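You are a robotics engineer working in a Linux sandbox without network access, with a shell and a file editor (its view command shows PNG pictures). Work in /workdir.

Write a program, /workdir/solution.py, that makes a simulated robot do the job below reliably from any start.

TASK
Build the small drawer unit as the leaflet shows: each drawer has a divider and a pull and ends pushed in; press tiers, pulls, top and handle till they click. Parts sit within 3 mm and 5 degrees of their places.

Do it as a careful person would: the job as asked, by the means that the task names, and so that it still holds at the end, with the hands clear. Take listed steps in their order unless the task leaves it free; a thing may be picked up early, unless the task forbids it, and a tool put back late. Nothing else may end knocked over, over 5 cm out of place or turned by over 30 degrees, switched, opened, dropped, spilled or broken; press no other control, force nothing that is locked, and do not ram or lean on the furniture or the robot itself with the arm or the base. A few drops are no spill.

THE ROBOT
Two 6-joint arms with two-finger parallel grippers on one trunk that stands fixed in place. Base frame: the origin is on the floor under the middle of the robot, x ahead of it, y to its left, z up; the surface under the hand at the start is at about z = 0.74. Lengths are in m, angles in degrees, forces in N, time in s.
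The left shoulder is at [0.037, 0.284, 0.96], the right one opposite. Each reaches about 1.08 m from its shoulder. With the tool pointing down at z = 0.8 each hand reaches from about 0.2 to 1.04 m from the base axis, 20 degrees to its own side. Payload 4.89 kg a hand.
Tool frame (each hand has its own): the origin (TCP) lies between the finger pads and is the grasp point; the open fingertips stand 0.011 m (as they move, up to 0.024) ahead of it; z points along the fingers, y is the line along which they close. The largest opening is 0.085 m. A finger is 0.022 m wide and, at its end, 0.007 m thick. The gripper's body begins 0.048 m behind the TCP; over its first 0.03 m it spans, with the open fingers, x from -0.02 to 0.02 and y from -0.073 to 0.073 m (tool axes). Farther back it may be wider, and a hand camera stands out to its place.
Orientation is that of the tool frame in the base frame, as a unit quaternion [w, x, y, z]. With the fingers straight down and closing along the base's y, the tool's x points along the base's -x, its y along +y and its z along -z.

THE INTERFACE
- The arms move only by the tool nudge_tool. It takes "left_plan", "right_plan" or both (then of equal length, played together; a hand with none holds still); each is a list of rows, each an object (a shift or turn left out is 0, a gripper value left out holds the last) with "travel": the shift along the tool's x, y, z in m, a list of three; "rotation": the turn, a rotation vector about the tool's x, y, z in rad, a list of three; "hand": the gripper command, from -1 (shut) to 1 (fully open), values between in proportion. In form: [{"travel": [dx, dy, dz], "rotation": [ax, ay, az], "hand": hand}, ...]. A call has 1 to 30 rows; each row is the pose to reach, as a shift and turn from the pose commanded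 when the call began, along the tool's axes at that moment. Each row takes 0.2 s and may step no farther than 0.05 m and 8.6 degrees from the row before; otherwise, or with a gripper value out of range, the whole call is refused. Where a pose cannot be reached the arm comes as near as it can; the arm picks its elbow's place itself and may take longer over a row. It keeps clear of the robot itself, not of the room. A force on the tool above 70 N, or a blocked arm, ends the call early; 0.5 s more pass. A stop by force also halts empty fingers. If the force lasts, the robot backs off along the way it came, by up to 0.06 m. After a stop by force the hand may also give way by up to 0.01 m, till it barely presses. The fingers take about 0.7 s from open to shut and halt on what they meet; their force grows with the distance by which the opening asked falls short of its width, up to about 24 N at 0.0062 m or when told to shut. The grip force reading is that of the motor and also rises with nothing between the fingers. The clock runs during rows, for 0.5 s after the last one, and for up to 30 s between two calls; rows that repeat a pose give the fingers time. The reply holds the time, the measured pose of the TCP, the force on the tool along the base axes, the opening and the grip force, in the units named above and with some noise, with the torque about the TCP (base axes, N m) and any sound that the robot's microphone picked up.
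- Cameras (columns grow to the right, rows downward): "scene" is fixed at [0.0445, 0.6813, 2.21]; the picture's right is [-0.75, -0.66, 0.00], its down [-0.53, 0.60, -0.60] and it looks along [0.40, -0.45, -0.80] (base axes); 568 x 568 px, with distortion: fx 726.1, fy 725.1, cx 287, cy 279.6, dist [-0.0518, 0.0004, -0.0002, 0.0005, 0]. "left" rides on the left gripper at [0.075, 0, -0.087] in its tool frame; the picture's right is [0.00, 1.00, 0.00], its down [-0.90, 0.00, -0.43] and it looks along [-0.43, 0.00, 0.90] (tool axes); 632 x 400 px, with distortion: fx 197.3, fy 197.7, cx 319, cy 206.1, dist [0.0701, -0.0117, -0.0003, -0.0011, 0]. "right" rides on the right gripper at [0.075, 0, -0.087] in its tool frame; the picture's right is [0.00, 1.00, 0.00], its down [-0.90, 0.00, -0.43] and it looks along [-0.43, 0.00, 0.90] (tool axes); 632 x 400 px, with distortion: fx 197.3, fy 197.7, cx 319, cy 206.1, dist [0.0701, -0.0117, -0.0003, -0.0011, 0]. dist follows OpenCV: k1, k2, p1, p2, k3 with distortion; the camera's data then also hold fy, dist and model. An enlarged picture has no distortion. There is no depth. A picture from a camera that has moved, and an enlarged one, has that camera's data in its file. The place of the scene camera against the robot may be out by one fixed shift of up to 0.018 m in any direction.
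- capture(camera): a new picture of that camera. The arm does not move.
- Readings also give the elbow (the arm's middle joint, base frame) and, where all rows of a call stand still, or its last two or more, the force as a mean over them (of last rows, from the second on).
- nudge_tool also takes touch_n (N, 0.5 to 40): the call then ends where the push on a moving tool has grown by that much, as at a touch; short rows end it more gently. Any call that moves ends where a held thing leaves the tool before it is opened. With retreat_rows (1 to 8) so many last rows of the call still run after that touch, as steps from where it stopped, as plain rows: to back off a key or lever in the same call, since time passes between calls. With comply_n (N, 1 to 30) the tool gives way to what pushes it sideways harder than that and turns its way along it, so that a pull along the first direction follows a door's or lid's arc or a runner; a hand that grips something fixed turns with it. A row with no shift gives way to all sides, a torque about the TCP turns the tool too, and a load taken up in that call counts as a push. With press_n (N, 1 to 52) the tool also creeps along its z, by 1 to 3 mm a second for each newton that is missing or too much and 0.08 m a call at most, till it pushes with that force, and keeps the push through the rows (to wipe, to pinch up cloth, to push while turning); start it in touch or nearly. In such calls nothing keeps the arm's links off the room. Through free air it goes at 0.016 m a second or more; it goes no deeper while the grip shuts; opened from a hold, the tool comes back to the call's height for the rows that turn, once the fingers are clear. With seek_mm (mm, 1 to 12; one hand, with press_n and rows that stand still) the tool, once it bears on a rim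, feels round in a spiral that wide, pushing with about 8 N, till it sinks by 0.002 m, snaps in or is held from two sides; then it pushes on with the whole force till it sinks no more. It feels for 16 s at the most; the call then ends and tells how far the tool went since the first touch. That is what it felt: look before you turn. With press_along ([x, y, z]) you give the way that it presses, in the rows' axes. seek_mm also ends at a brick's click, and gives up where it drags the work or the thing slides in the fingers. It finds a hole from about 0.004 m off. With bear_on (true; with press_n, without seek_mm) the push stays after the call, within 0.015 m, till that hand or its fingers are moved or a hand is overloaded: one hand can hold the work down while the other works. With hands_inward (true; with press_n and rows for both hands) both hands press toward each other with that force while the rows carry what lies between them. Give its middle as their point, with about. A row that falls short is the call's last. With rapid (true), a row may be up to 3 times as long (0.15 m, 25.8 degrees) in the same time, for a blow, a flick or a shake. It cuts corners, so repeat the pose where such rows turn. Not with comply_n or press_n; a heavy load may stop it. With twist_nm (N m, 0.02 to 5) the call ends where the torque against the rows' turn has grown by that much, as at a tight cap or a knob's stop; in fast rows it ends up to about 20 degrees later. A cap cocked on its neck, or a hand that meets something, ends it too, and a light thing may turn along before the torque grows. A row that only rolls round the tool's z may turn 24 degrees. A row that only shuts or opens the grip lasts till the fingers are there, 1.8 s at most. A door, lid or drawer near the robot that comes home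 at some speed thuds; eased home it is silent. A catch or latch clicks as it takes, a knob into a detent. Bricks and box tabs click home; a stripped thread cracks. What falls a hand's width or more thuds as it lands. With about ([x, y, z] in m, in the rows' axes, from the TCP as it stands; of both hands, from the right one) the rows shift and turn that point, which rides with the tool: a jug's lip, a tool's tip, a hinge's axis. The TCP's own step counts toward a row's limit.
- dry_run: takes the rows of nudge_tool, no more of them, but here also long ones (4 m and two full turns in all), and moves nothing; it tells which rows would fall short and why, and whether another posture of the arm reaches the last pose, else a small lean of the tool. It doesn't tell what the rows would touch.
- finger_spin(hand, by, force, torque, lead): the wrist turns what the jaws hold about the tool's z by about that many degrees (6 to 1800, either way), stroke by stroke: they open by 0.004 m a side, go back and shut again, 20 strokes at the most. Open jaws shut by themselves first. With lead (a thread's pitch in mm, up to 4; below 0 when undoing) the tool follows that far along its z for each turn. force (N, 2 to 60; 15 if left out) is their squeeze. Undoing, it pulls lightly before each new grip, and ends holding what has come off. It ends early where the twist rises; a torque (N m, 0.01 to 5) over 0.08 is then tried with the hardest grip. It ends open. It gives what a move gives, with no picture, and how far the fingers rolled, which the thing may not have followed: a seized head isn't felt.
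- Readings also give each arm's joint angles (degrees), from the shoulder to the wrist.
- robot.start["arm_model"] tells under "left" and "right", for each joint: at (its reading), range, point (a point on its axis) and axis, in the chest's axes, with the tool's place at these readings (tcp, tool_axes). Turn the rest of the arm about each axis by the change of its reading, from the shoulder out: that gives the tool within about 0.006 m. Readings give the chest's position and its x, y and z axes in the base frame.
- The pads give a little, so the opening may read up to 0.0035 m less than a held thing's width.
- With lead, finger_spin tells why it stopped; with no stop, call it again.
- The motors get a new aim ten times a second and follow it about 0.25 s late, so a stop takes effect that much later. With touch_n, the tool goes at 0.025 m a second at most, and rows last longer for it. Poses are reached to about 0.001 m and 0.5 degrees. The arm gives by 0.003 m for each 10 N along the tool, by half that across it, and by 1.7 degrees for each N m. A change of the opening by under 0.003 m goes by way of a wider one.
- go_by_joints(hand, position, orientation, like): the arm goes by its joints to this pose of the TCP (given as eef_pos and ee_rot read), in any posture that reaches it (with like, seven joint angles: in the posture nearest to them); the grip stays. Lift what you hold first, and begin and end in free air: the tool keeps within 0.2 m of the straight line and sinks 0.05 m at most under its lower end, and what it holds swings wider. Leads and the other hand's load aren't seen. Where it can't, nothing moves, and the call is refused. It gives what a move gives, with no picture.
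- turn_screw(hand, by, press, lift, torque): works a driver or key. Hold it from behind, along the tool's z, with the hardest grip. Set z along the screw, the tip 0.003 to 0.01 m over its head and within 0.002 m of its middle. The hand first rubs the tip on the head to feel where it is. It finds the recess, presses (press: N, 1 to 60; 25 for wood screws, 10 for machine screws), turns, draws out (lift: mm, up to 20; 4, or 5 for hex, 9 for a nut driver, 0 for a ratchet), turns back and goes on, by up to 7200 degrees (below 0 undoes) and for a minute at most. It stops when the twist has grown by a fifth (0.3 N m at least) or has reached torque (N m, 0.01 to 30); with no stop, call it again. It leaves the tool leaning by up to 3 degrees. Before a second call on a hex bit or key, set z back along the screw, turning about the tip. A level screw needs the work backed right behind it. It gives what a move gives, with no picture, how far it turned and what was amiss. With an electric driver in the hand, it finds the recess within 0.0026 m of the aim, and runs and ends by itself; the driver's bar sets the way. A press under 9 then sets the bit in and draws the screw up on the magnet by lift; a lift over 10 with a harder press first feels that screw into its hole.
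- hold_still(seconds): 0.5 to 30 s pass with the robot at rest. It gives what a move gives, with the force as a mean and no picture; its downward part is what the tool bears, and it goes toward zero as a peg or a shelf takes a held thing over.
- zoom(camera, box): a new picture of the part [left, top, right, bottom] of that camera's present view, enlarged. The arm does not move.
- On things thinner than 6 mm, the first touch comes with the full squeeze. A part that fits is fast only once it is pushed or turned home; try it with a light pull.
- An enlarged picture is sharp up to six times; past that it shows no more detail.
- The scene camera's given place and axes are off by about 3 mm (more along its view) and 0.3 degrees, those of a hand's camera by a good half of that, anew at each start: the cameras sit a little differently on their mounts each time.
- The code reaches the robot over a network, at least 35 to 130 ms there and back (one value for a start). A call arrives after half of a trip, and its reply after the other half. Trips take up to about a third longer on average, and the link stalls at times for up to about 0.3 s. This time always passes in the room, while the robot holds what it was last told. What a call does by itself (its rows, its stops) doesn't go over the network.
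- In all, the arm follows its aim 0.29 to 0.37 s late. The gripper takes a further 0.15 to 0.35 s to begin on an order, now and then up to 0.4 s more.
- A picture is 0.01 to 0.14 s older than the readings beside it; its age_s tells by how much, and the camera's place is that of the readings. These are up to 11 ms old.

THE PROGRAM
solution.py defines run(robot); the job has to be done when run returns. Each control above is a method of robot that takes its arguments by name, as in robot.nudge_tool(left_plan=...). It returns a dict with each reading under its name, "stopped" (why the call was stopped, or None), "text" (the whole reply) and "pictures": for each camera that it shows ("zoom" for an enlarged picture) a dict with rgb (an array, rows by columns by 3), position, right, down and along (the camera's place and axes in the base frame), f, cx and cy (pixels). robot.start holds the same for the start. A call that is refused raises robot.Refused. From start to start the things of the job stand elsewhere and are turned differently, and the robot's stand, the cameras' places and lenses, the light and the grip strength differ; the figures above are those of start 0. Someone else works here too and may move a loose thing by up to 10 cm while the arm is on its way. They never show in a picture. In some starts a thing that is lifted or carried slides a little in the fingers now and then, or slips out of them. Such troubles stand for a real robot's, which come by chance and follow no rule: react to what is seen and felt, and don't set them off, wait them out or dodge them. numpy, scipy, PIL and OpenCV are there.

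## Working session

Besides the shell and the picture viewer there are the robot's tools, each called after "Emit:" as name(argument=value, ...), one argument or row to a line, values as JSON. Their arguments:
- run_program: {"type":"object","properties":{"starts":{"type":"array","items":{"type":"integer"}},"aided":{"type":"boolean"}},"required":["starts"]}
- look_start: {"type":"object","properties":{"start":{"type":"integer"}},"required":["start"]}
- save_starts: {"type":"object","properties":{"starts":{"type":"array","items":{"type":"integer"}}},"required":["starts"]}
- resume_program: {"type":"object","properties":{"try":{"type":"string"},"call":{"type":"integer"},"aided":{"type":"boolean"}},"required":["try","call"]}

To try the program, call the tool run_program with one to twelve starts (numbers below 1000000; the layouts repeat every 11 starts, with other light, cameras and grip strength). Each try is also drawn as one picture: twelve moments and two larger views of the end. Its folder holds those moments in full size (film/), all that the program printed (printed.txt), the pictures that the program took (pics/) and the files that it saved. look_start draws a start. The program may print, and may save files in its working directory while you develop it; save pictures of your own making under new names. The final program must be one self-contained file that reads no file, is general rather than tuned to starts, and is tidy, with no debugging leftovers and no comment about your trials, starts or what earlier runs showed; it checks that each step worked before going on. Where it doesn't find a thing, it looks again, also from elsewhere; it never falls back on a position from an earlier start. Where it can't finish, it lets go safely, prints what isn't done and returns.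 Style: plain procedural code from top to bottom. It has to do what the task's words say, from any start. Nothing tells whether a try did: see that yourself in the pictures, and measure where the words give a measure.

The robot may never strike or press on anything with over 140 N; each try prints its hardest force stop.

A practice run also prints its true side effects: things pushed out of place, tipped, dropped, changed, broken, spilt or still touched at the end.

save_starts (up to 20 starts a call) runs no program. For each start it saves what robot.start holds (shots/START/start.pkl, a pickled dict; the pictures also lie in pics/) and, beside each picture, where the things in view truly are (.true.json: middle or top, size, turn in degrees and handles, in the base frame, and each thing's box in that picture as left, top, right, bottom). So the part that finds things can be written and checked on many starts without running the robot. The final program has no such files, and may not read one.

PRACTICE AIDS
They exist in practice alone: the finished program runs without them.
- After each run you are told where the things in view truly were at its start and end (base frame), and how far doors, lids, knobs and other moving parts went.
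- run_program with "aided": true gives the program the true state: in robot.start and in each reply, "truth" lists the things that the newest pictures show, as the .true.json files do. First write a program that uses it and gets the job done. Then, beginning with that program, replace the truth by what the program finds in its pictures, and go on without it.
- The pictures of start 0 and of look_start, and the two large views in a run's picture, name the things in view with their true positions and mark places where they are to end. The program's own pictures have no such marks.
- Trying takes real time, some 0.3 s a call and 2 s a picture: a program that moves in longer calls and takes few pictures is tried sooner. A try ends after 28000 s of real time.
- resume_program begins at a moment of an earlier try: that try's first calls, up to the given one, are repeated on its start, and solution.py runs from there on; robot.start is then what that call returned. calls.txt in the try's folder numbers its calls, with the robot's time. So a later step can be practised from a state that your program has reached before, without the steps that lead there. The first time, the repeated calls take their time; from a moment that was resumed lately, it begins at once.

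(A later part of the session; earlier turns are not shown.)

```bash
cd /workdir && cat dev/p2_see.py
```

```text
# ---------------------------------------------------------------- pictures

# Logarithms of red over green and of blue over green, less those of the table.
TINTS = {"table": (0.0, 0.0), "plain": (0.13, -0.1), "purple": (0.3, 0.5), "yellow": (0.34, -1.15),
         "teal": (-0.7, -0.14), "wood": (0.45, -0.6), "leaf": (-0.25, -0.9)}


def snap(hand, box):
    """An enlarged picture, with the state of the robot when it was taken."""
    reply = world["robot"].zoom(camera=hand, box=[int(round(side)) for side in box])
    listen(reply)
    return dict(reply["pictures"]["zoom"], hand=hand, tools={each: tool_at(each) for each in HANDS})


def camera_of(picture):
    return picture["tools"][picture["hand"]] @ pose(CAMERA_AT, CAMERA_AXES) @ screw(world["mount"][picture["hand"]])


def pixels(picture, points):
    seen = carry(inverse(camera_of(picture)), points)
    return seen[..., :2] / np.maximum(seen[..., 2:], MM) * picture["f"] + (picture["cx"], picture["cy"])


def in_frame(picture, spots):
    return ((spots > 2) & (spots < np.array(picture["rgb"].shape[1::-1]) - 3)).all(-1)


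def sample(image, spots):
    spots = np.clip(spots, -9, 9999).astype(np.float32)
    return cv2.remap(image, spots[..., 0], spots[..., 1], cv2.INTER_LINEAR, borderMode=cv2.BORDER_REPLICATE)


def shades(picture):
    if "shades" not in picture:
        picture["shades"] = np.log(cv2.GaussianBlur(picture["rgb"].astype(np.float32), (0, 0), 0.7) + 12)
    return picture["shades"]


def tints(picture):
    """Two colour ratios and the brightness of each pixel."""
    red, green, blue = cv2.split(np.log(cv2.GaussianBlur(picture["rgb"].astype(np.float32), (0, 0), 1.3) + 4))
    return np.dstack([red - green, blue - green, (red + green + blue) / 3])


def learn_table_tint(pictures):
    ground = table_grid(0.01, 0)[8:45, 15:95]
    for hand in HANDS:
        values = np.vstack([sample(tints(picture), pixels(picture, ground))[in_frame(picture, pixels(picture, ground))]
                            for picture in pictures if picture["hand"] == hand])
        counts, reds, blues = np.histogram2d(values[:, 0], values[:, 1], np.arange(-0.5, 0.5, 0.01))
        red, blue = np.unravel_index(ndimage.gaussian_filter(counts, 2).argmax(), counts.shape)
        commonest = np.hypot(values[:, 0] - reds[red], values[:, 1] - blues[blue]) < 0.04
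        world["tint"][hand] = np.median(values[commonest], 0)


def colour_mask(picture, colour):
    if "masks" not in picture:
        values = tints(picture) - world["tint"][picture["hand"]].astype(np.float32)
        nearest = np.argmin([np.hypot(values[..., 0] - a, values[..., 1] - b) for a, b in TINTS.values()], axis=0)
        masks = {name: nearest == index for index, name in enumerate(TINTS)}
        black = masks["table"] & (values[..., 2] < -1.15)
        masks["table"] &= ~black
        light = values[..., 2] - cv2.blur(values[..., 2] * masks["table"], (99, 99)) / (
            cv2.blur(masks["table"].astype(np.float32), (99, 99)) + 0.02)
        masks["grey"] = black | masks["plain"] & (light < 0.15)
        masks["white"] = masks["plain"] & (light > -0.4)
        masks["teal"] |= (values[..., 0] < -0.16) & (np.abs(values[..., 1] + 0.13) < 0.08)
        masks["yellow"] |= masks["wood"]
        masks["wood"] |= masks["grey"]
        picture["masks"] = masks
    return picture["masks"][colour].astype(np.float32)


def table_grid(step, height):
    x, y = np.meshgrid(np.arange(AREA[0], AREA[1], step), np.arange(AREA[2], AREA[3], step), indexing="ij")
    return np.dstack([x, y, np.full_like(x, world["table"] + height)])


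# ------------------------------------------------------------ fitting edges

def behind(points, eye, frame, boxes, grow):
    """Which points the boxes hide from the eye."""
    local = carry(inverse(frame), points).astype(np.float32)
    ray = carry(inverse(frame), eye).astype(np.float32) - local
    ray = 1 / np.where(np.abs(ray) < 1e-9, 1e-9, ray)
    first, last = np.zeros((len(boxes), len(points)), np.float32), np.ones((len(boxes), len(points)), np.float32)
    for axis in range(3):
        low = (boxes[:, 2 * axis, None] - grow - local[:, axis]) * ray[:, axis]
        high = (boxes[:, 2 * axis + 1, None] + grow - local[:, axis]) * ray[:, axis]
        first, last = np.maximum(first, np.minimum(low, high)), np.minimum(last, np.maximum(low, high))
    return (first < last).any(0)


def covers_in(picture, parts):
    """All that may hide the parts in a picture: its frame, its boxes, how much to grow them, and its colour."""
    return ([(picture["tools"][holder_of(other)] @ other["grip"] if holder_of(other) else other["pose"],
              other["shape"]["boxes"], -0.06 * MM, other["colour"]) for other in others_than(*parts)]
            + [(picture["tools"][hand], gripper_boxes(opening_of(hand))[:-1], 0.7 * MM, "hand") for hand in HANDS])


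def in_view(points, picture, parts, move):
    """Which points of the parts, moved so, a picture should show."""
    eye = camera_of(picture)[:3, 3]
    clear = in_frame(picture, pixels(picture, points))
    own = [(move @ part["pose"], part["shape"]["boxes"], -0.06 * MM, part["colour"]) for part in parts]
    for frame, boxes, grow, _ in own + covers_in(picture, parts):
        if not clear.any():
            break
        ray = eye - points[clear]
        share = np.clip(((frame[:3, 3] - points[clear]) * ray).sum(1) / (ray * ray).sum(1), 0, 1)
        if np.linalg.norm(points[clear] + share[:, None] * ray - frame[:3, 3], axis=1).min() < 0.16:
            clear[clear] = ~behind(points[clear], eye, frame, boxes, grow)
    return clear


def edge_samples(parts, move, picture, stride):
    """Edge points that a picture should show, their pixels, and the direction across the edge there."""
    eye = camera_of(picture)[:3, 3]
    points = np.vstack([carry(move @ part["pose"], part["shape"]["points"][::stride]) for part in parts])
    along = np.vstack([part["shape"]["along"][::stride] @ (move @ part["pose"])[:3, :3].T for part in parts])
    aside = np.cross(along, points - eye)
    width = np.linalg.norm(aside, axis=1) + 1e-9
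    points += aside * (np.concatenate([part["shape"]["radius"][::stride] for part in parts]) / width)[:, None]
    keep = (width > 0.3 * np.linalg.norm(points - eye, axis=1)) & in_view(points, picture, parts, move)
    points, spots = points[keep], pixels(picture, points[keep])
    tangent = pixels(picture, points + MM * along[keep]) - spots
    return points, spots, tangent[:, ::-1] * (1, -1) / (np.linalg.norm(tangent, axis=1, keepdims=True) + 1e-9)


def edge_peaks(picture, spots, across, reach):
    """The strength, 0 to 1, and the exact place of the edges met on a line through each spot."""
    steps = np.arange(-reach - 2, reach + 3)
    line = spots[:, None] + steps[None, :, None] * across[:, None]
    values = sum(sample(shades(picture), line + side * (across[:, None, ::-1] * (1, -1))) for side in (-1.5, 0, 1.5))
    slope = np.linalg.norm(values[:, 2:] - values[:, :-2], axis=2) / 3
    before, here, after = slope[:, :-2], slope[:, 1:-1], slope[:, 2:]
    strength = ((here > before) & (here >= after)) * here ** 3 / (here ** 3 + 0.075 ** 3)
    return strength, steps[2:-2] + np.clip(0.5 * (before - after) / (before - 2 * here + after - 1e-9), -0.5, 0.5)


def search_weights(slopes, strength, weights, spread):
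    """Draws samples, ever closer together, for the move that lays most edge points on edges."""
    reach = strength.shape[1] // 2
    mean, root = np.zeros(len(weights)), spread * np.eye(len(weights))
    for _ in range(6):
        blur = max(0.8, 0.22 * np.sqrt(((slopes @ root) ** 2).sum(1).mean()))
        smooth = np.minimum(ndimage.gaussian_filter1d(strength, blur, axis=1) * 2.5 * blur, 1)
        smooth[:, [0, -1]] = smooth.mean(1, keepdims=True)
        tries = mean + world["rng"].standard_normal((300, len(weights))) @ root.T
        columns = np.clip(tries @ slopes.T + reach + 0.5, 0, 2 * reach).astype(int)
        score = smooth[np.arange(len(slopes)), columns].mean(1) - 0.003 * ((weights + tries) ** 2).sum(1)
        best = tries[np.argsort(-score)[:24]]
        mean = best[:12].mean(0)
        root = np.linalg.cholesky(np.atleast_2d(np.cov(best.T)) + 0.08 * root @ root.T)
    return weights + mean


def settle_weights(slopes, strength, places, weights):
    """Least squares on the nearest edges. Returns the weights, and each point's edge and agreement."""
    step, rows = np.zeros(len(weights)), np.arange(len(slopes))
    for width in (2.0, 1.5, 1.2, 1.0, 0.8, 0.8):
        pull = strength * np.exp(-0.5 * ((places - (slopes @ step)[:, None]) / width) ** 2)
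        nearest = pull.argmax(1)
        trust = 0.25 * pull[rows, nearest, None] * slopes
        step = np.linalg.solve(trust.T @ slopes + np.eye(len(weights)), trust.T @ places[rows, nearest] - weights)
    return weights + step, places[rows, nearest], pull[rows, nearest]


def colour_share(parts, move, pictures):
    found = []
    for picture in pictures:
        for part in parts:
            points = carry(move @ part["pose"], part["shape"]["skin"])
            points = points[in_view(points, picture, parts, move)]
            if len(points):
                mask = cv2.dilate(colour_mask(picture, part["colour"]), np.ones((3, 3), np.uint8))
                found += list(sample(mask, pixels(picture, points)[None])[0])
    return float(np.mean(found)) if found else 0.0


def fit(parts, pictures, frame, spread, rough=False):
    """Moves the parts as one, by about spread (mm and degrees along frame's axes), onto their edges.

    Each picture may slide a little as well, since no camera's place is known exactly.
    Returns the move, the share of edge points that were met, by how many these
    outweigh the rest, the share of the right colour, and the pairs of points
    and pixels for each picture.
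    """
    modes = np.diag(np.r_[np.array(spread[:3]) * MM, np.radians(spread[3:])])[:, np.flatnonzero(spread)]
    weights, slides = np.zeros(modes.shape[1]), np.zeros((len(pictures), 2))
    plays = [picture["f"] * (0.25 * MM / apart(camera_of(picture), frame)[0] + 0.0012) for picture in pictures]

    def move_by(values):
        return frame @ screw(modes @ values) @ inverse(frame)

    for search, stride in ((1.0, 5), (0, 3)) if rough else ((1.0, 3), (0.2, 2), (0, 1), (0, 1)):
        move = move_by(weights)
        nudges = [move_by(weights + 0.01 * unit) @ inverse(move) for unit in np.eye(len(weights))]
        seen, slopes = [], []
        for index, picture in enumerate(pictures):
            points, spots, across = edge_samples(parts, move, picture, stride)
            if len(points) > 3:
                seen.append((picture, points, spots + plays[index] * slides[index], across))
                moved = [((pixels(picture, carry(nudge, points)) - spots) * across).sum(1) for nudge in nudges]
                slid = np.kron(np.eye(len(pictures))[index], plays[index] * across)
                slopes.append(np.c_[100 * np.array(moved).T, slid])
        if sum(len(each[1]) for each in seen) * stride < 40:
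            return {"move": np.eye(4), "edges": 0.0, "gain": 0.0, "colour": 0.0, "quality": 0.0, "pairs": []}
        slopes = np.vstack(slopes)
        reach = int(min(90, 5 + 2.6 * search * np.sqrt((slopes ** 2).sum(1).mean())))
        peaks = [edge_peaks(picture, spots, across, reach) for picture, _, spots, across in seen]
        strength, places = (np.vstack(each) for each in zip(*peaks))
        if search:
            weights = search_weights(slopes[:, :len(weights)], strength, weights, search)
        else:
            values, found, agreement = settle_weights(slopes, strength, places, np.r_[weights, slides.ravel()])
            weights, slides = values[:len(weights)], values[len(weights):].reshape(-1, 2)
    ends = np.cumsum([len(each[1]) for each in seen])[:-1]
    pairs = [(picture, carry(inverse(move), points)[met], (spots + offsets[:, None] * across)[met], across[met])
             for (picture, points, spots, across), offsets, met
             in zip(seen, np.split(found, ends), np.split(agreement > 0.35, ends))]
    move = move_by(weights)
    edges, colour = float(agreement.mean()), colour_share(parts, move, pictures)
    return {"move": move, "edges": edges, "gain": (edges - 0.25) * stride * len(agreement), "colour": colour,
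            "quality": edges * colour ** 2, "pairs": pairs}


def fit_at(part, place, pictures, spread, rough=False):
    """A fit of one part from a given place, along and about the base frame's axes."""
    return fit([dict(part, pose=place)], pictures, pose(carry(place, part["shape"]["middle"])), spread, rough)


def fit_standing(parts, pictures, shift, swing, rough=False):
    """A fit of parts that can only have slid and turned on what they stand on. The cameras may misjudge the height."""
    frame = upright(*centre_of(parts[0]), yaw_of(parts[0]["pose"]))
    result = fit(parts, pictures, frame, (*np.broadcast_to(shift, 2), 0 if rough else 0.4, 0, 0, swing), rough)
    result["move"][2, 3] = 0
    return result


def is_sound(result, least=0.42):
    return result["edges"] > least and result["colour"] > 0.35


def follow(part, pictures):
    """Follows a standing part, and first its base, to where the pictures show it. Returns whether they do."""
    while part["fast"]:
        part = part["base"]
    if part["base"] is not None:
        follow(part["base"], pictures)
    running = part["kind"] == "drawer" and part["placed"]
    near, far = (((0.4, 1.5), 0.2), ((0.4, 8), 0.2)) if running else ((1.5, 1.2), (7, 6))
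    thought = part["base"]["pose"] @ pose(part["seat"][:3, 3] * (0, 1, 1)) if running else part["pose"]
    group = with_riders(part, thought, True)
    result = fit_standing(group, pictures, *near)
    if result["edges"] < 0.52:
        wider = fit_standing(group, pictures, *far)
        result = wider if wider["edges"] > result["edges"] + 0.04 else result
    if not is_sound(result, 0.3 if running else 0.42):
        return False
    put(part, result["move"] @ thought)
    if part["base"] is not None:
        part["seat"] = inverse(part["base"]["pose"]) @ part["pose"]
    return True


# ------------------------------------------------------------ finding parts

def colour_map(pictures, colour, height, step):
    """How surely each place on a level above the table shows a colour."""
    ground = table_grid(step, height)
    total, count = 0, 0
    for picture in pictures:
        spots = pixels(picture, ground)
        inside = in_frame(picture, spots)
        total, count = total + inside * sample(colour_mask(picture, colour), spots), count + inside
    return (total / np.maximum(count, 1)).astype(np.float32) ** 2


def map_value(field, points, *levels):
    """What a map of the table, one cell each MAP_STEP, holds under the points."""
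    cells = np.round((points[..., :2] - (AREA[0], AREA[2])) / MAP_STEP).astype(int)
    cells = np.clip(cells, 0, np.array(field.shape[:2]) - 1)
    return field[(cells[..., 0], cells[..., 1], *levels)]


def table_margin(points):
    return map_value(world["margin"], points)


def outline_table(pictures):
    """Maps how far each place lies inside the table's edges."""
    bare = (colour_map(pictures, "table", 0, MAP_STEP) > 0.2).astype(np.uint8)
    top = np.zeros_like(bare)
    cv2.fillConvexPoly(top, cv2.convexHull(cv2.findNonZero(cv2.morphologyEx(bare, cv2.MORPH_OPEN, np.ones((5, 5))))), 1)
    world["margin"] = MAP_STEP * (ndimage.distance_transform_edt(top) - ndimage.distance_transform_edt(1 - top))


def map_obstacles(pictures):
    """Maps the room left around all that is neither table nor part, level by level."""
    masks = []
    for picture in pictures:
        mask = colour_mask(picture, "table")
        for part in others_than(*world["held"].values()):
            corners = carry(part["pose"], widened(part["shape"], 0.004))
            cv2.fillConvexPoly(mask, cv2.convexHull(np.round(pixels(picture, corners)).astype(np.int32)), 1.0)
        mask = cv2.morphologyEx(cv2.medianBlur(mask, 5), cv2.MORPH_OPEN, np.ones((9, 9)))
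        masks.append(cv2.erode(mask, np.ones((3, 3))))
    filled, levels = world["margin"] > 0.012, []
    for height in np.arange(0, MAP_HEIGHT, MAP_STEP):
        ground = table_grid(MAP_STEP, height)
        for picture, mask in zip(pictures, masks):
            spots = pixels(picture, ground)
            filled = filled & ~(in_frame(picture, spots) & (sample(mask, spots) > 0.5))
        filled = ndimage.binary_opening(filled, np.ones((2, 2)))
        levels.append(filled)
    world["room"] = MAP_STEP * ndimage.distance_transform_edt(~np.dstack(levels)).astype(np.float32)


def proposals(part, pictures, level, near, count):
    """Upright poses on a level, within a circle, at which the part's widest section covers its colour best."""
    step = 0.002 if part["kind"] in ("pull", "divider", "handle") else 0.004
    rest = pose(level * UP - part["shape"]["middle"] * (1, 1, 0))
    ticks = np.arange(-0.1, 0.1001, step) if step > 0.003 else np.arange(-0.056, 0.0561, step)
    plane = np.stack(np.meshgrid(ticks, ticks, [0.0], indexing="ij"), -1).reshape(-1, 3)
    heights = carry(rest, part["shape"]["boxes"].reshape(-1, 3, 2).mean(2))[:, 2]
    sections = [box_distance(carry(inverse(rest), plane + z * UP), part["shape"]["boxes"]) < step / 2 for z in heights]
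    widest = int(np.argmax(np.sum(sections, axis=1)))
    section = sections[widest].reshape(len(ticks), -1).astype(np.float32)
    ring = cv2.dilate(section, np.ones((7, 7), np.uint8)) - cv2.dilate(section, np.ones((3, 3), np.uint8))
    kernel = section / section.sum() - 0.5 * ring / ring.sum()
    colours = colour_map(pictures, part["colour"], heights[widest] - world["table"], step)
    ground = table_grid(step, 0)
    allowed = np.linalg.norm(ground[..., :2] - near[0][:2], axis=2) < near[1]
    colours *= table_margin(ground) > -0.01
    allowed &= table_margin(ground) > 0
    for other in others_than(part):
        if other["kind"] != "rack" and not holder_of(other):
            corners = (carry(other["pose"], other["shape"]["corners"])[:, 1::-1] - ground[0, 0, 1::-1]) / step
            cv2.fillConvexPoly(colours, cv2.convexHull(np.round(corners).astype(np.int32)), 0.0)
    yaws = np.arange(0, 180 if part["kind"] in SYMMETRIC else 360, 10)
    pivot = (len(ticks) // 2,) * 2
    kernels = [cv2.warpAffine(kernel, cv2.getRotationMatrix2D(pivot, float(yaw), 1), kernel.shape) for yaw in yaws]
    scores = np.array([allowed * cv2.filter2D(colours, -1, each, borderType=cv2.BORDER_CONSTANT) for each in kernels])
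    found = []
    while len(found) < count and scores.max() > 0.3:
        k, i, j = np.unravel_index(scores.argmax(), scores.shape)
        found.append(upright(*ground[i, j, :2], 0, yaws[k]) @ rest)
        scores[np.arange(k - 3, k + 4) % len(yaws), max(0, i - 8):i + 9, max(0, j - 8):j + 9] = 0
    return found


def best_pose(part, pictures, poses):
    """Of the given poses, each fitted, the one that suits the pictures best, and its quality."""
    def fitted(place, shift, swing, rough):
        result = fit_standing(with_riders(part, place), pictures, shift, swing, rough)
        return result["move"] @ place, result["quality"]

    if not poses:
        return None, 0.0
    swing = 15 if part["kind"] == "pull" else 6
    ranked = sorted((fitted(place, 5, swing, True) for place in poses), key=lambda each: -each[1])
    best = max((fitted(place, 2, 3, False) for place, _ in ranked[:3]), key=lambda each: each[1])
    if part["kind"] not in TWO_FACED or part["placed"]:
        return best
    centre = carry(best[0], part["shape"]["middle"])
    return max((fitted(spun(best[0], centre, UP, yaw), 1.5, 1.5, False) for yaw in (0, 180)), key=lambda each: each[1])


def look(hand, parts, border=0.012):
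    """An enlarged picture of the parts, where they are thought to be."""
    lens, tool = world["lens"][hand], tool_at(hand)
    corners = np.vstack([carry(part["pose"], widened(part["shape"], border)) for part in parts])
    seen = carry(inverse(tool @ pose(CAMERA_AT, CAMERA_AXES)), corners)
    spots = seen[:, :2] / np.maximum(seen[:, 2:], 0.02) * lens["f"] + (lens["cx"], lens["cy"])
    whole = np.array(lens["rgb"].shape[1::-1])
    low, high = np.clip(spots.min(0), 0, whole), np.clip(spots.max(0), 0, whole)
    size = whole * np.clip(((high - low) / whole).max(), 0.2, 1)
    corner = np.clip((low + high - size) / 2, 0, whole - size)
    return snap(hand, np.r_[corner, corner + size])


def calibrate(pictures, shift):
    """Finds how the cameras really sit on the hands, and the table's height, from parts seen from many sides."""
    parts = [part for part in world["parts"] if part["kind"] in HOLLOW and part["pose"] is not None]
    units = np.r_[[2 * MM] * 3, [np.radians(0.2)] * 3]

    def moves(values):
        world["mount"] = {hand: units * values[6 * k:6 * k + 6] for k, hand in enumerate(HANDS)}
        return [pose(centre_of(part) + MM * np.r_[x, y, values[12]], turn(UP, yaw)) @ pose(-centre_of(part))
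                for part, (x, y, yaw) in zip(parts, values[13:].reshape(-1, 3))]

    def misfit(values, pairs):
        tried = moves(values)
        return np.concatenate([values[:12], 0.1 * values[12:]] + [
            ((pixels(picture, carry(tried[index], points[::3])) - spots[::3]) * across[::3]).sum(1)
            for index, (picture, points, spots, across) in pairs])

    pairs = []
    for index, part in enumerate(parts):
        for picture in pictures:
            result = fit_standing([part], [picture], shift, shift / 3)
            if result["edges"] > 0.4 and len(result["pairs"][0][1]) > 150:
                pairs.append((index, result["pairs"][0]))
    guess = np.r_[world["mount"]["left"] / units, world["mount"]["right"] / units, np.zeros(1 + 3 * len(parts))]
    values = least_squares(misfit, guess, loss="soft_l1", f_scale=0.4, max_nfev=12, args=(pairs,)).x
    for part, move in zip(parts, moves(values)):
        part["pose"] = move @ part["pose"]
    for part in others_than(*parts):
        part["pose"] = shifted(part["pose"], values[12] * MM * UP)
    world["table"] += values[12] * MM
```

```bash
cd /workdir && cat dev/p3_move.py
```

```text
# ------------------------------------------------------------ keeping clear

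@functools.lru_cache(maxsize=None)
def gripper_skin(millimetres):
    """Points on the gripper at an opening, and the extra room that each of them needs."""
    boxes, tip = gripper_boxes(millimetres * MM), tip_ahead(millimetres * MM)
    layers = [(boxes[boxes[:, 5] > tip - 0.01], 0.006, 0.0),
              (boxes[abs(boxes[:, 5] - tip + 0.04) < 0.01], 0.008, 0.0025),
              (boxes[boxes[:, 5] < tip - 0.05], 0.016, 0.005)]
    skins = [box_skin(some, step) for some, step, _ in layers]
    return np.vstack(skins), np.repeat([extra for _, _, extra in layers], [len(skin) for skin in skins])


def gap_to_parts(points, parts, within=0.03):
    gaps = np.full(len(points), within)
    for part in parts:
        local = carry(inverse(part["pose"]), points)
        near = ((local > part["shape"]["low"] - within) & (local < part["shape"]["high"] + within)).all(1)
        if near.any():
            gaps[near] = np.minimum(gaps[near], box_distance(local[near], part["shape"]["boxes"]))
    return gaps


def gap_to_room(points):
    """The distance from what stands on the table and is no part."""
    heights = points[:, 2] - world["table"]
    levels = np.clip(heights / MAP_STEP, 0, world["room"].shape[2] - 1).astype(int)
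    return np.hypot(map_value(world["room"], points, levels), np.maximum(0, heights - MAP_HEIGHT)) - 0.008


def arm_balls(hand, tool):
    """The arm and its hand as balls: their middles and radii."""
    joints = posture(hand, tool)[2]
    links = [np.linspace(a, b, count) for a, b, count in zip(joints, joints[1:], (8, 3, 3, 3))]
    radii = np.r_[[0.05] * 8, [0.06] * 6, [0.045] * 3, 0.075, 0.035, 0.04]
    return np.vstack(links + [carry(tool, [(0, 0, -0.07), (0, 0, -0.005), (0.082, 0, -0.106)])]), radii


def clearance(tool, opening, parts, load=None):
    """How near the hand, its wrist and its load come to the table, the room and the given parts."""
    points, extra = gripper_skin(round(opening / MM))
    if load is not None:
        points = np.vstack([points, carry(load["grip"], load["shape"]["skin"])])
        extra = np.r_[extra, np.zeros(len(points) - len(extra))]
    points = carry(tool, points)
    gaps = np.minimum(np.minimum(points[:, 2] - world["table"], gap_to_room(points)), gap_to_parts(points, parts))
    wrist = carry(tool, [(0, 0, -0.16), (0, 0, -0.2), (0, 0, -0.25)])
    return min((gaps - extra).min(), gap_to_room(wrist).min() - 0.05, gap_to_parts(wrist, parts, 0.1).min() - 0.05)


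def gap_between_arms(hand, tool, other_tool):
    balls = []
    for each, frame in ((hand, tool), (OTHER[hand], other_tool)):
        middles, radii = arm_balls(each, frame)
        load = world["held"][each]
        if load is not None:
            skin = carry(frame @ load["grip"], load["shape"]["skin"][::7])
            middles, radii = np.vstack([middles, skin]), np.r_[radii, np.full(len(skin), 0.01)]
        balls.append((middles, radii))
    (first, first_radii), (second, second_radii) = balls
    return (np.linalg.norm(first[:, None] - second, axis=2) - first_radii[:, None] - second_radii).min()


def strain(hand, tool):
    """A cost that rises toward the arm's limits, and is endless beyond them."""
    spare, roll, _ = posture(hand, tool)
    cost = np.maximum(0, 0.04 - spare) / 0.02 + np.maximum(0, np.abs(roll) - 100) / 100
    return np.where((spare < LEAST_SPARE) | (spare > 0.5) | (np.abs(roll) > 165), np.inf, cost)


# ------------------------------------------------------------------ routes

def lean_and_yaw(tool):
    """A tool's turn as a lean, a rotation vector that is level, after a yaw."""
    axis = np.cross(-UP, tool[:3, 2])
    lean = axis / (np.linalg.norm(axis) + 1e-12) * np.arccos(np.clip(-tool[2, 2], -1, 1))
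    return lean, yaw_of(Rotation.from_rotvec(-lean).as_matrix() @ tool[:3, :3] @ DOWN)


def sweep(hand, start, goal):
    """Rows along a straight line, with the wrist rolling the way that keeps it inside its range."""
    (start_lean, start_yaw), (goal_lean, goal_yaw) = lean_and_yaw(start), lean_and_yaw(goal)
    options = []
    for yaw in wrapped(goal_yaw - start_yaw) + np.array([0, -360, 360]):
        angle = np.hypot(yaw, np.degrees(np.linalg.norm(goal_lean - start_lean)))
        count = int(max(np.ceil(apart(start, goal)[0] / 0.04), np.ceil(angle / 7.5), 1))
        path = [pose(start[:3, 3] + share * (goal[:3, 3] - start[:3, 3]),
                     Rotation.from_rotvec(start_lean + share * (goal_lean - start_lean)).as_matrix()
                     @ tool_axes(start_yaw + share * yaw)) for share in np.arange(1, count + 1) / count]
        over_the_stop = np.abs(np.diff([posture(hand, tool)[1] for tool in [start] + path])).max() > 180
        options.append((over_the_stop, abs(yaw), path))
        if not over_the_stop:
            break
    return min(options, key=lambda option: option[:2])[2]


def within_reach(hand, tool):
    out = np.r_[tool[:2, 3] - world["arms"][hand]["base"][:2], 0]
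    return shifted(tool, out / np.linalg.norm(out) * min(0, 1.1 * (posture(hand, tool)[0] - 0.9 * LEAST_SPARE)))


def route(hand, goal, opening):
    """The lowest path up, across and down to the goal that keeps clear of everything, or None."""
    start, load = world["aim"][hand], world["held"][hand]
    parts = others_than(load)
    needs = [min(0.012, clearance(end, opening, parts, load) - 0.002) for end in (start, goal)]
    lowest = min(start[2, 3], goal[2, 3])
    for height in (lowest, *(max(start[2, 3], goal[2, 3]) + np.array([0, 0.025, 0.05, 0.08, 0.12, 0.17, 0.23]))):
        tops = [within_reach(hand, shifted(end, max(0, height - end[2, 3]) * UP)) for end in (start, goal)]
        across = [within_reach(hand, tool) for tool in sweep(hand, *tops)]
        path, last = [], start
        for tool in straight(start, tops[0]) + across + straight(tops[1], goal):
            if apart(last, tool)[0] > 0.2 * MM or apart(last, tool)[1] > 0.05:
                path += straight(last, tool, 0.048, 8.3)
                last = tool
        checks = [start] + path
        checks = checks[1:] + [between(a, b, 0.5) for a, b in zip(checks, checks[1:])]
        if all(clearance(tool, opening, parts, load) >= min(
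                need + 0.3 * np.linalg.norm((tool - end)[:2, 3]) + 0.002 * max(0, apart(tool, end)[1] - 2)
                for need, end in zip(needs + [0.012], (start, goal, tool))) for tool in checks):
            return path[:-1] + [between(([start] + path)[-2], goal, 0.8), goal] if path else [goal]
    return None


def resting_tool(hand):
    return pose((0.6, 0.4 * SIDE[hand], world["table"] + 0.32), tool_axes(0))


def travel(hand, goal, opening=None):
    """Takes a hand to a pose in free air; the other hand gives way first if it has to."""
    other = OTHER[hand]
    path = route(hand, goal, max(opening_of(hand), opening or 0))
    if path is None:
        raise RuntimeError("no free way for the %s hand" % hand)
    if min(gap_between_arms(hand, tool, world["aim"][other]) for tool in path) < 0.03:
        retreat = route(other, resting_tool(other), opening_of(other))
        if retreat is None or play({other: retreat}):
            raise RuntimeError("the %s hand could not give way" % other)
    stopped = play({hand: path}, opening)
    if stopped:
        raise RuntimeError("the %s hand was stopped on its way: %s" % (hand, stopped))


def viewpoint(hand, parts, earlier=()):
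    """The cost and the pose of a hand whose camera sees the parts well, unlike in earlier pictures, or None."""
    point = np.mean([centre_of(part) for part in parts], axis=0)
    other = OTHER[hand]
    lens = {"hand": hand, "f": 200.0, "cx": 316, "cy": 200, "rgb": np.zeros((400, 632))}
    options, tilts = [], (25, 0, -15, 45) if earlier else (25, 0)
    for distance, tilt, yaw in itertools.product((0.31, 0.36, 0.42), tilts, range(0, 360, 30)):
        tool = viewing_pose(point, yaw, tilt, distance)
        if (np.isinf(strain(hand, tool)) or SIDE[hand] * tool[1, 3] < -0.18
                or gap_between_arms(hand, tool, world["aim"][other]) < 0.05
                or clearance(tool, opening_of(hand), others_than()) < 0.015):
            continue
        view = dict(lens, tools={hand: tool, other: tool_at(other)})
        shares = [len(edge_samples([part], np.eye(4), view, 4)[0]) * 4 / len(part["shape"]["points"]) for part in parts]
        shift, angle = apart(world["aim"][hand], tool)
        sameness = sum(np.exp(6 * (camera_of(view)[:3, 2] @ camera_of(picture)[:3, 2] - 1)) for picture in earlier)
        effort = 0.3 * shift + 0.001 * angle + 0.2 * strain(hand, tool)
        sight = 0.3 * np.log(np.array(shares) + 0.02).mean() + 0.004 * tilt * (not earlier) - 2 * distance
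        options.append((effort - sight + sameness, tool))
    return min(options, key=lambda option: option[0], default=None)


def watch(hand, parts):
    best = viewpoint(hand, parts)
    if best:
        travel(hand, best[1])


# ------------------------------------------------------------------ grasps

def pinch_sites(kind):
    """Where fingertips may close on an upright part: their middle in mm, the axis, the width, and a cost."""
    sites = {
        "tier": [((side * 47.5, y, 18), 0, 3, abs(y) / 30) for side in (-1, 1) for y in (4, -16, 24)]
        + [((x, 63.5, 18), 1, 3, 0.3 + abs(x) / 30) for x in (0, -20, 20)],
        "drawer": [((x, -61.8, 7), 1, 2.4, abs(x) / 30) for x in (0, -24, 24)]
        + [((x, 61.8, 10), 1, 2.4, 1 + abs(x) / 30) for x in (0, -20, 20)]
        + [((side * 43.8, y, 10), 0, 2.4, abs(y) / 30) for side in (-1, 1) for y in (-10, -30, 34)],
        "pull": [((0, 0, 3), 1, 24, 0), ((0, -9.5, 3), 0, 13.3, 2), ((0, 7, 3), 0, 31.8, 1)],
        "divider": [((x, 0, 14), 1, 2.9, abs(x) / 15) for x in (0, -12, 12, -22, 22)] + [((0, 0, 21), 1, 2.9, 3)],
        "tray": [((x, side * 63.5, 5), 1, 3, abs(x) / 30) for side in (-1, 1) for x in (0, -20, 20)]
        + [((side * 47.5, y, 5), 0, 3, abs(y) / 40) for side in (-1, 1) for y in (-22, 22)],
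        "handle": [((0, 0, 19), 0, 71.4, 0)] + [((x, 0, 27), 1, 10.6, 3 + abs(x) / 15) for x in (0, -12, 12)]}
    return sites[kind]


def rescue_sites(kind):
    """Where a fallen part may be pinched, from whatever side: the middle in mm, the axis, the width."""
    posts = [((x, y, 8), 1, 12) for x in (-62.5, 62.5) for y in (-59, 59)]
    sites = {
        "tier": posts + [((side * 47.5, y, z), 0, 3) for side in (-1, 1) for y in (-25, 0, 25) for z in (22, 32)]
        + [((x, 63.5, 26), 1, 3) for x in (-22, 0, 22)] + [((x, -48, 1.5), 2, 3) for x in (-20, 20)],
        "drawer": [((side * 43.8, y, 18), 0, 2.4) for side in (-1, 1) for y in (-35, -10, 36)]
        + [((x, side * 61.8, 14), 1, 2.4) for side in (-1, 1) for x in (-22, 0, 22)],
        "pull": [((0, 7, 9), 0, 31.8), ((0, -5, 9), 0, 13.5), ((0, 0, 9), 1, 24), ((0, -3, 9), 2, 17.8)],
        "divider": [((x, 0, 15), 2, 30) for x in (-30, -20, -10, 10, 20, 30)]
        + [((x, 0, 15), 1, 2.9) for x in (-28, 0, 28)],
        "tray": posts + [((x, side * 63.5, 8), 1, 3) for side in (-1, 1) for x in (-22, 0, 22)]
        + [((side * 47.5, y, 8), 0, 3) for side in (-1, 1) for y in (-25, 25)],
        "handle": [((0, 0, 28), 0, 71.4), ((0, 0, 36), 1, 10.6), ((0, 0, 36), 2, 9.3)]}
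    return sites[kind]


def make_grasps(kind, trials):
    """The trials (the fingertips' middle, the tool's axes, a width and a cost) at which the open fingers fit."""
    grasps = []
    for tip, axes, width, cost in trials:
        opening = min(FULL_OPENING, (width + 11) * MM)
        tool = pose(tip * MM - axes[:, 2] * tip_ahead(width * MM), axes)
        points, extra = gripper_skin(round(opening / MM))
        if (box_distance(carry(tool, points), SHAPES[kind]["boxes"]) - extra / 2).min() > 0.0012:
            grasps.append({"tool": tool, "width": width * MM, "opening": opening, "cost": cost})
    return grasps


@functools.lru_cache(maxsize=None)
def grasps_of(kind):
    """The tool poses, in the part's frame, at which an upright part is taken."""
    trials = []
    for (point, axis, width, cost), yaw, tilt in itertools.product(pinch_sites(kind), (0, 180), range(-60, 61, 5)):
        tip = point + 9 * abs(np.sin(np.radians(tilt))) * UP
        trials.append((tip, tool_axes(yaw + 90 * (axis == 0), tilt), width, cost))
    return make_grasps(kind, trials)


@functools.lru_cache(maxsize=None)
def rescue_grasps_of(kind, flat):
    """Grasps on a fallen part. A flat one is aimed at higher up, since the fingertips then feel their way down."""
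    trials = []
    for (point, axis, width), side, angle in itertools.product(rescue_sites(kind), (-1, 1), range(0, 360, 15)):
        across = side * np.eye(3)[axis]
        along = turn(across, angle) @ np.roll(across, 1)
        axes = np.c_[np.cross(across, along), across, along]
        trials += [(point + depth * along, axes, width, 2 - depth / 3) for depth in (-1.5, 2, 5)[not flat:]]
    return make_grasps(kind, trials)


def loose_grasps_on(part):
    """Grasps round the whole of a part from any side, which can only serve to shift it."""
    shape, trials = part["shape"], []
    for yaw, tilt, aside in itertools.product(range(0, 360, 15), range(-40, 41, 20), (-8, 0, 8)):
        axes = part["pose"][:3, :3].T @ tool_axes(yaw, tilt)
        across = (shape["skin"] - shape["middle"]) / MM @ axes[:, 1]
        if np.ptp(across) < 70:
            tip = shape["middle"] / MM + axes @ (aside, (across.min() + across.max()) / 2, 1)
            trials.append((tip, axes, np.ptp(across) - 3, abs(aside) / 8))
    return make_grasps(part["kind"], trials)


def lies_flat(part):
    return bool(np.ptp(carry(part["pose"], part["shape"]["corners"])[:, 2]) < 0.009)


def lifted(part, place, tool):
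    """The tool drawn up along its pads, till its fingertips are over the part at that place and all loose parts."""
    top = max(carry(place, part["shape"]["corners"])[:, 2].max() + 0.012, world["table"] + 0.068)
    way = UP - tool[2, 1] * tool[:3, 1]
    return shifted(tool, way / max(way[2], 0.3) * max(0.02, top - carry(tool, gripper_skin(20)[0])[:, 2].min()))


def fingers_fit(part, place, grasp, parts):
    """Whether the open hand gets down to its grasp on a part at that place, and up again."""
    tool = place @ grasp["tool"]
    top, with_part = lifted(part, place, tool), parts + [dict(part, pose=place)]
    return all(clearance(between(tool, top, share), grasp["opening"], with_part if share else parts) > 0.0016
               for share in (0, 0.3, 0.6, 1))


def ways_to_pick(part, rescue, grasps=None):
    """The hands that may take a part, their grasps, and what each pair costs. Setbacks shuffle the costs a little."""
    if holder_of(part):
        return [holder_of(part)], [dict(part["grasp"], tool=inverse(part["grip"]))], np.zeros((1, 1))
    if grasps is None:
        grasps = grasps_of(part["kind"]) + (rescue_grasps_of(part["kind"], lies_flat(part)) if rescue else [])
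    grasps = [grasp for grasp in grasps if lean_of(part["pose"] @ grasp["tool"]) < 62]
    picks = part["pose"] @ np.reshape([grasp["tool"] for grasp in grasps], (-1, 4, 4))
    either = np.array([grasp["cost"] for grasp in grasps]) + lean_of(picks) / 20
    costs = np.array([either + 2 * np.maximum(0, -SIDE[hand] * picks[:, 1, 3])
                      + np.maximum(strain(hand, picks), strain(hand, shifted(picks, 0.07 * UP))) for hand in HANDS])
    return HANDS, grasps, costs + world["rng"].random(costs.shape) * max(0, world["setbacks"] - 1)


def picks_of(part, grasps=None):
    """The hands and grasps, the best first, at which the fingers get at a part however it lies."""
    hands, grasps, costs = ways_to_pick(part, True, grasps)
    for h, g in zip(*np.unravel_index(np.argsort(costs, axis=None), costs.shape)):
        if np.isinf(costs[h, g]):
            break
        if holder_of(part) or fingers_fit(part, part["pose"], grasps[g], others_than(part)):
            yield hands[h], grasps[g]


def plan_move(part, places, steepest=62, on_the_way=np.eye(4), extra=0.0, rescue=False):
    """The best hand, grasp and place for taking a part to one of the places, or None."""
    hands, grasps, pick_costs = ways_to_pick(part, rescue)
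    tools = np.reshape([grasp["tool"] for grasp in grasps], (-1, 4, 4))
    picks, puts = part["pose"] @ tools, np.array(places)[:, None] @ tools
    hovers = (np.array(places) @ on_the_way)[:, None] @ tools
    swings = np.arccos(np.clip(((picks[..., :3, :3] * puts[..., :3, :3]).sum((-1, -2)) - 1) / 2, -1, 1))
    leans = np.where(lean_of(puts) < steepest + 12 * bool(holder_of(part)), lean_of(puts), np.inf)
    costs = np.array([cost + np.reshape(extra, (-1, 1)) + swings / 7 + leans / 30
                      + np.maximum(strain(hand, puts), strain(hand, shifted(hovers, 0.06 * UP)))
                      for hand, cost in zip(hands, pick_costs)])
    parts, can_pick, tests = others_than(part), {}, 0
    for index in np.argsort(costs, axis=None):
        h, p, g = np.unravel_index(index, costs.shape)
        if np.isinf(costs[h, p, g]) or tests > 600:
            break
        if g not in can_pick:
            can_pick[g] = holder_of(part) or fingers_fit(part, part["pose"], grasps[g], parts)
        if can_pick[g]:
            tests += 1
            if all(fingers_fit(part, place, grasps[g], parts) for place in (places[p], places[p] @ on_the_way)):
                return {"hand": hands[h], "grasp": grasps[g], "place": places[p], "cost": costs[h, p, g]}
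    return None


def hands_fit(part, first, second, gap=0.007):
    """Whether one hand can come to its grasp on a part, and leave it again, while the other one holds its own."""
    for still, moving in ((first, second), (second, first)):
        points, boxes = gripper_skin(round(moving["opening"] / MM))[0], gripper_boxes(still["opening"])
        for back in (0, 0.015, 0.04, 0.08):
            skin = carry(moving["tool"] @ pose(-back * UP), points)
            if (box_distance(carry(inverse(still["tool"]), skin), boxes).min() < gap
                    or back and box_distance(skin, part["shape"]["boxes"]).min() < 0.0016):
                return False
    return True


def meeting_place(part, giver, first, second):
    """A pose of the part in the air at which both hands, each from its own side, have their grasps on it, or None."""
    places = np.tile(np.eye(4), (20000, 1, 1))
    places[:, :3, :3] = Rotation.random(len(places), 0).as_matrix()
    middles = world["rng"].uniform((0.68, -0.2, 0.12), (0.9, 0.2, 0.34), (len(places), 3)) + world["table"] * UP
    places[:, :3, 3] = middles - places[:, :3, :3] @ part["shape"]["middle"]
    costs = 6 * middles[:, 2] + 30 * np.maximum(0, 0.12 - table_margin(middles))
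    for hand, grasp in ((giver, first), (OTHER[giver], second)):
        tools = places @ grasp["tool"]
        costs += strain(hand, tools) + strain(hand, tools @ pose(-0.15 * UP)) + (lean_of(tools) / 45) ** 2
        costs[(lean_of(tools) > 72) | (SIDE[hand] * tools[:, 1, 2] > -0.3)] = np.inf
    load, parts = dict(part, grip=inverse(first["tool"])), others_than(part)
    for index in np.argsort(costs)[:40]:
        gaps = (clearance(places[index] @ grasp["tool"], grasp["opening"], parts, held)
                for grasp, held in ((first, load), (second, None)))
        if np.isfinite(costs[index]) and min(gaps) > 0.02:
            return places[index]
    return None


def plan_handover(part):
    """A way to pick a part up as it lies and to pass it to the other hand, which takes it by its top, or None."""
    seconds = [grasp for grasp in grasps_of(part["kind"]) if round(lean_of(grasp["tool"])) in (0, 15, 30, 45)]
    seconds.sort(key=lambda grasp: grasp["cost"] + lean_of(grasp["tool"]) / 12)
    for (hand, first), second in itertools.product(itertools.islice(picks_of(part), 40), seconds):
        if -0.8 < second["tool"][:3, 2] @ first["tool"][:3, 2] < 0.6 and hands_fit(part, first, second):
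            place = meeting_place(part, hand, first, second)
            if place is not None:
                return {"hand": hand, "grasp": first, "place": place, "second": second}
    return None
```

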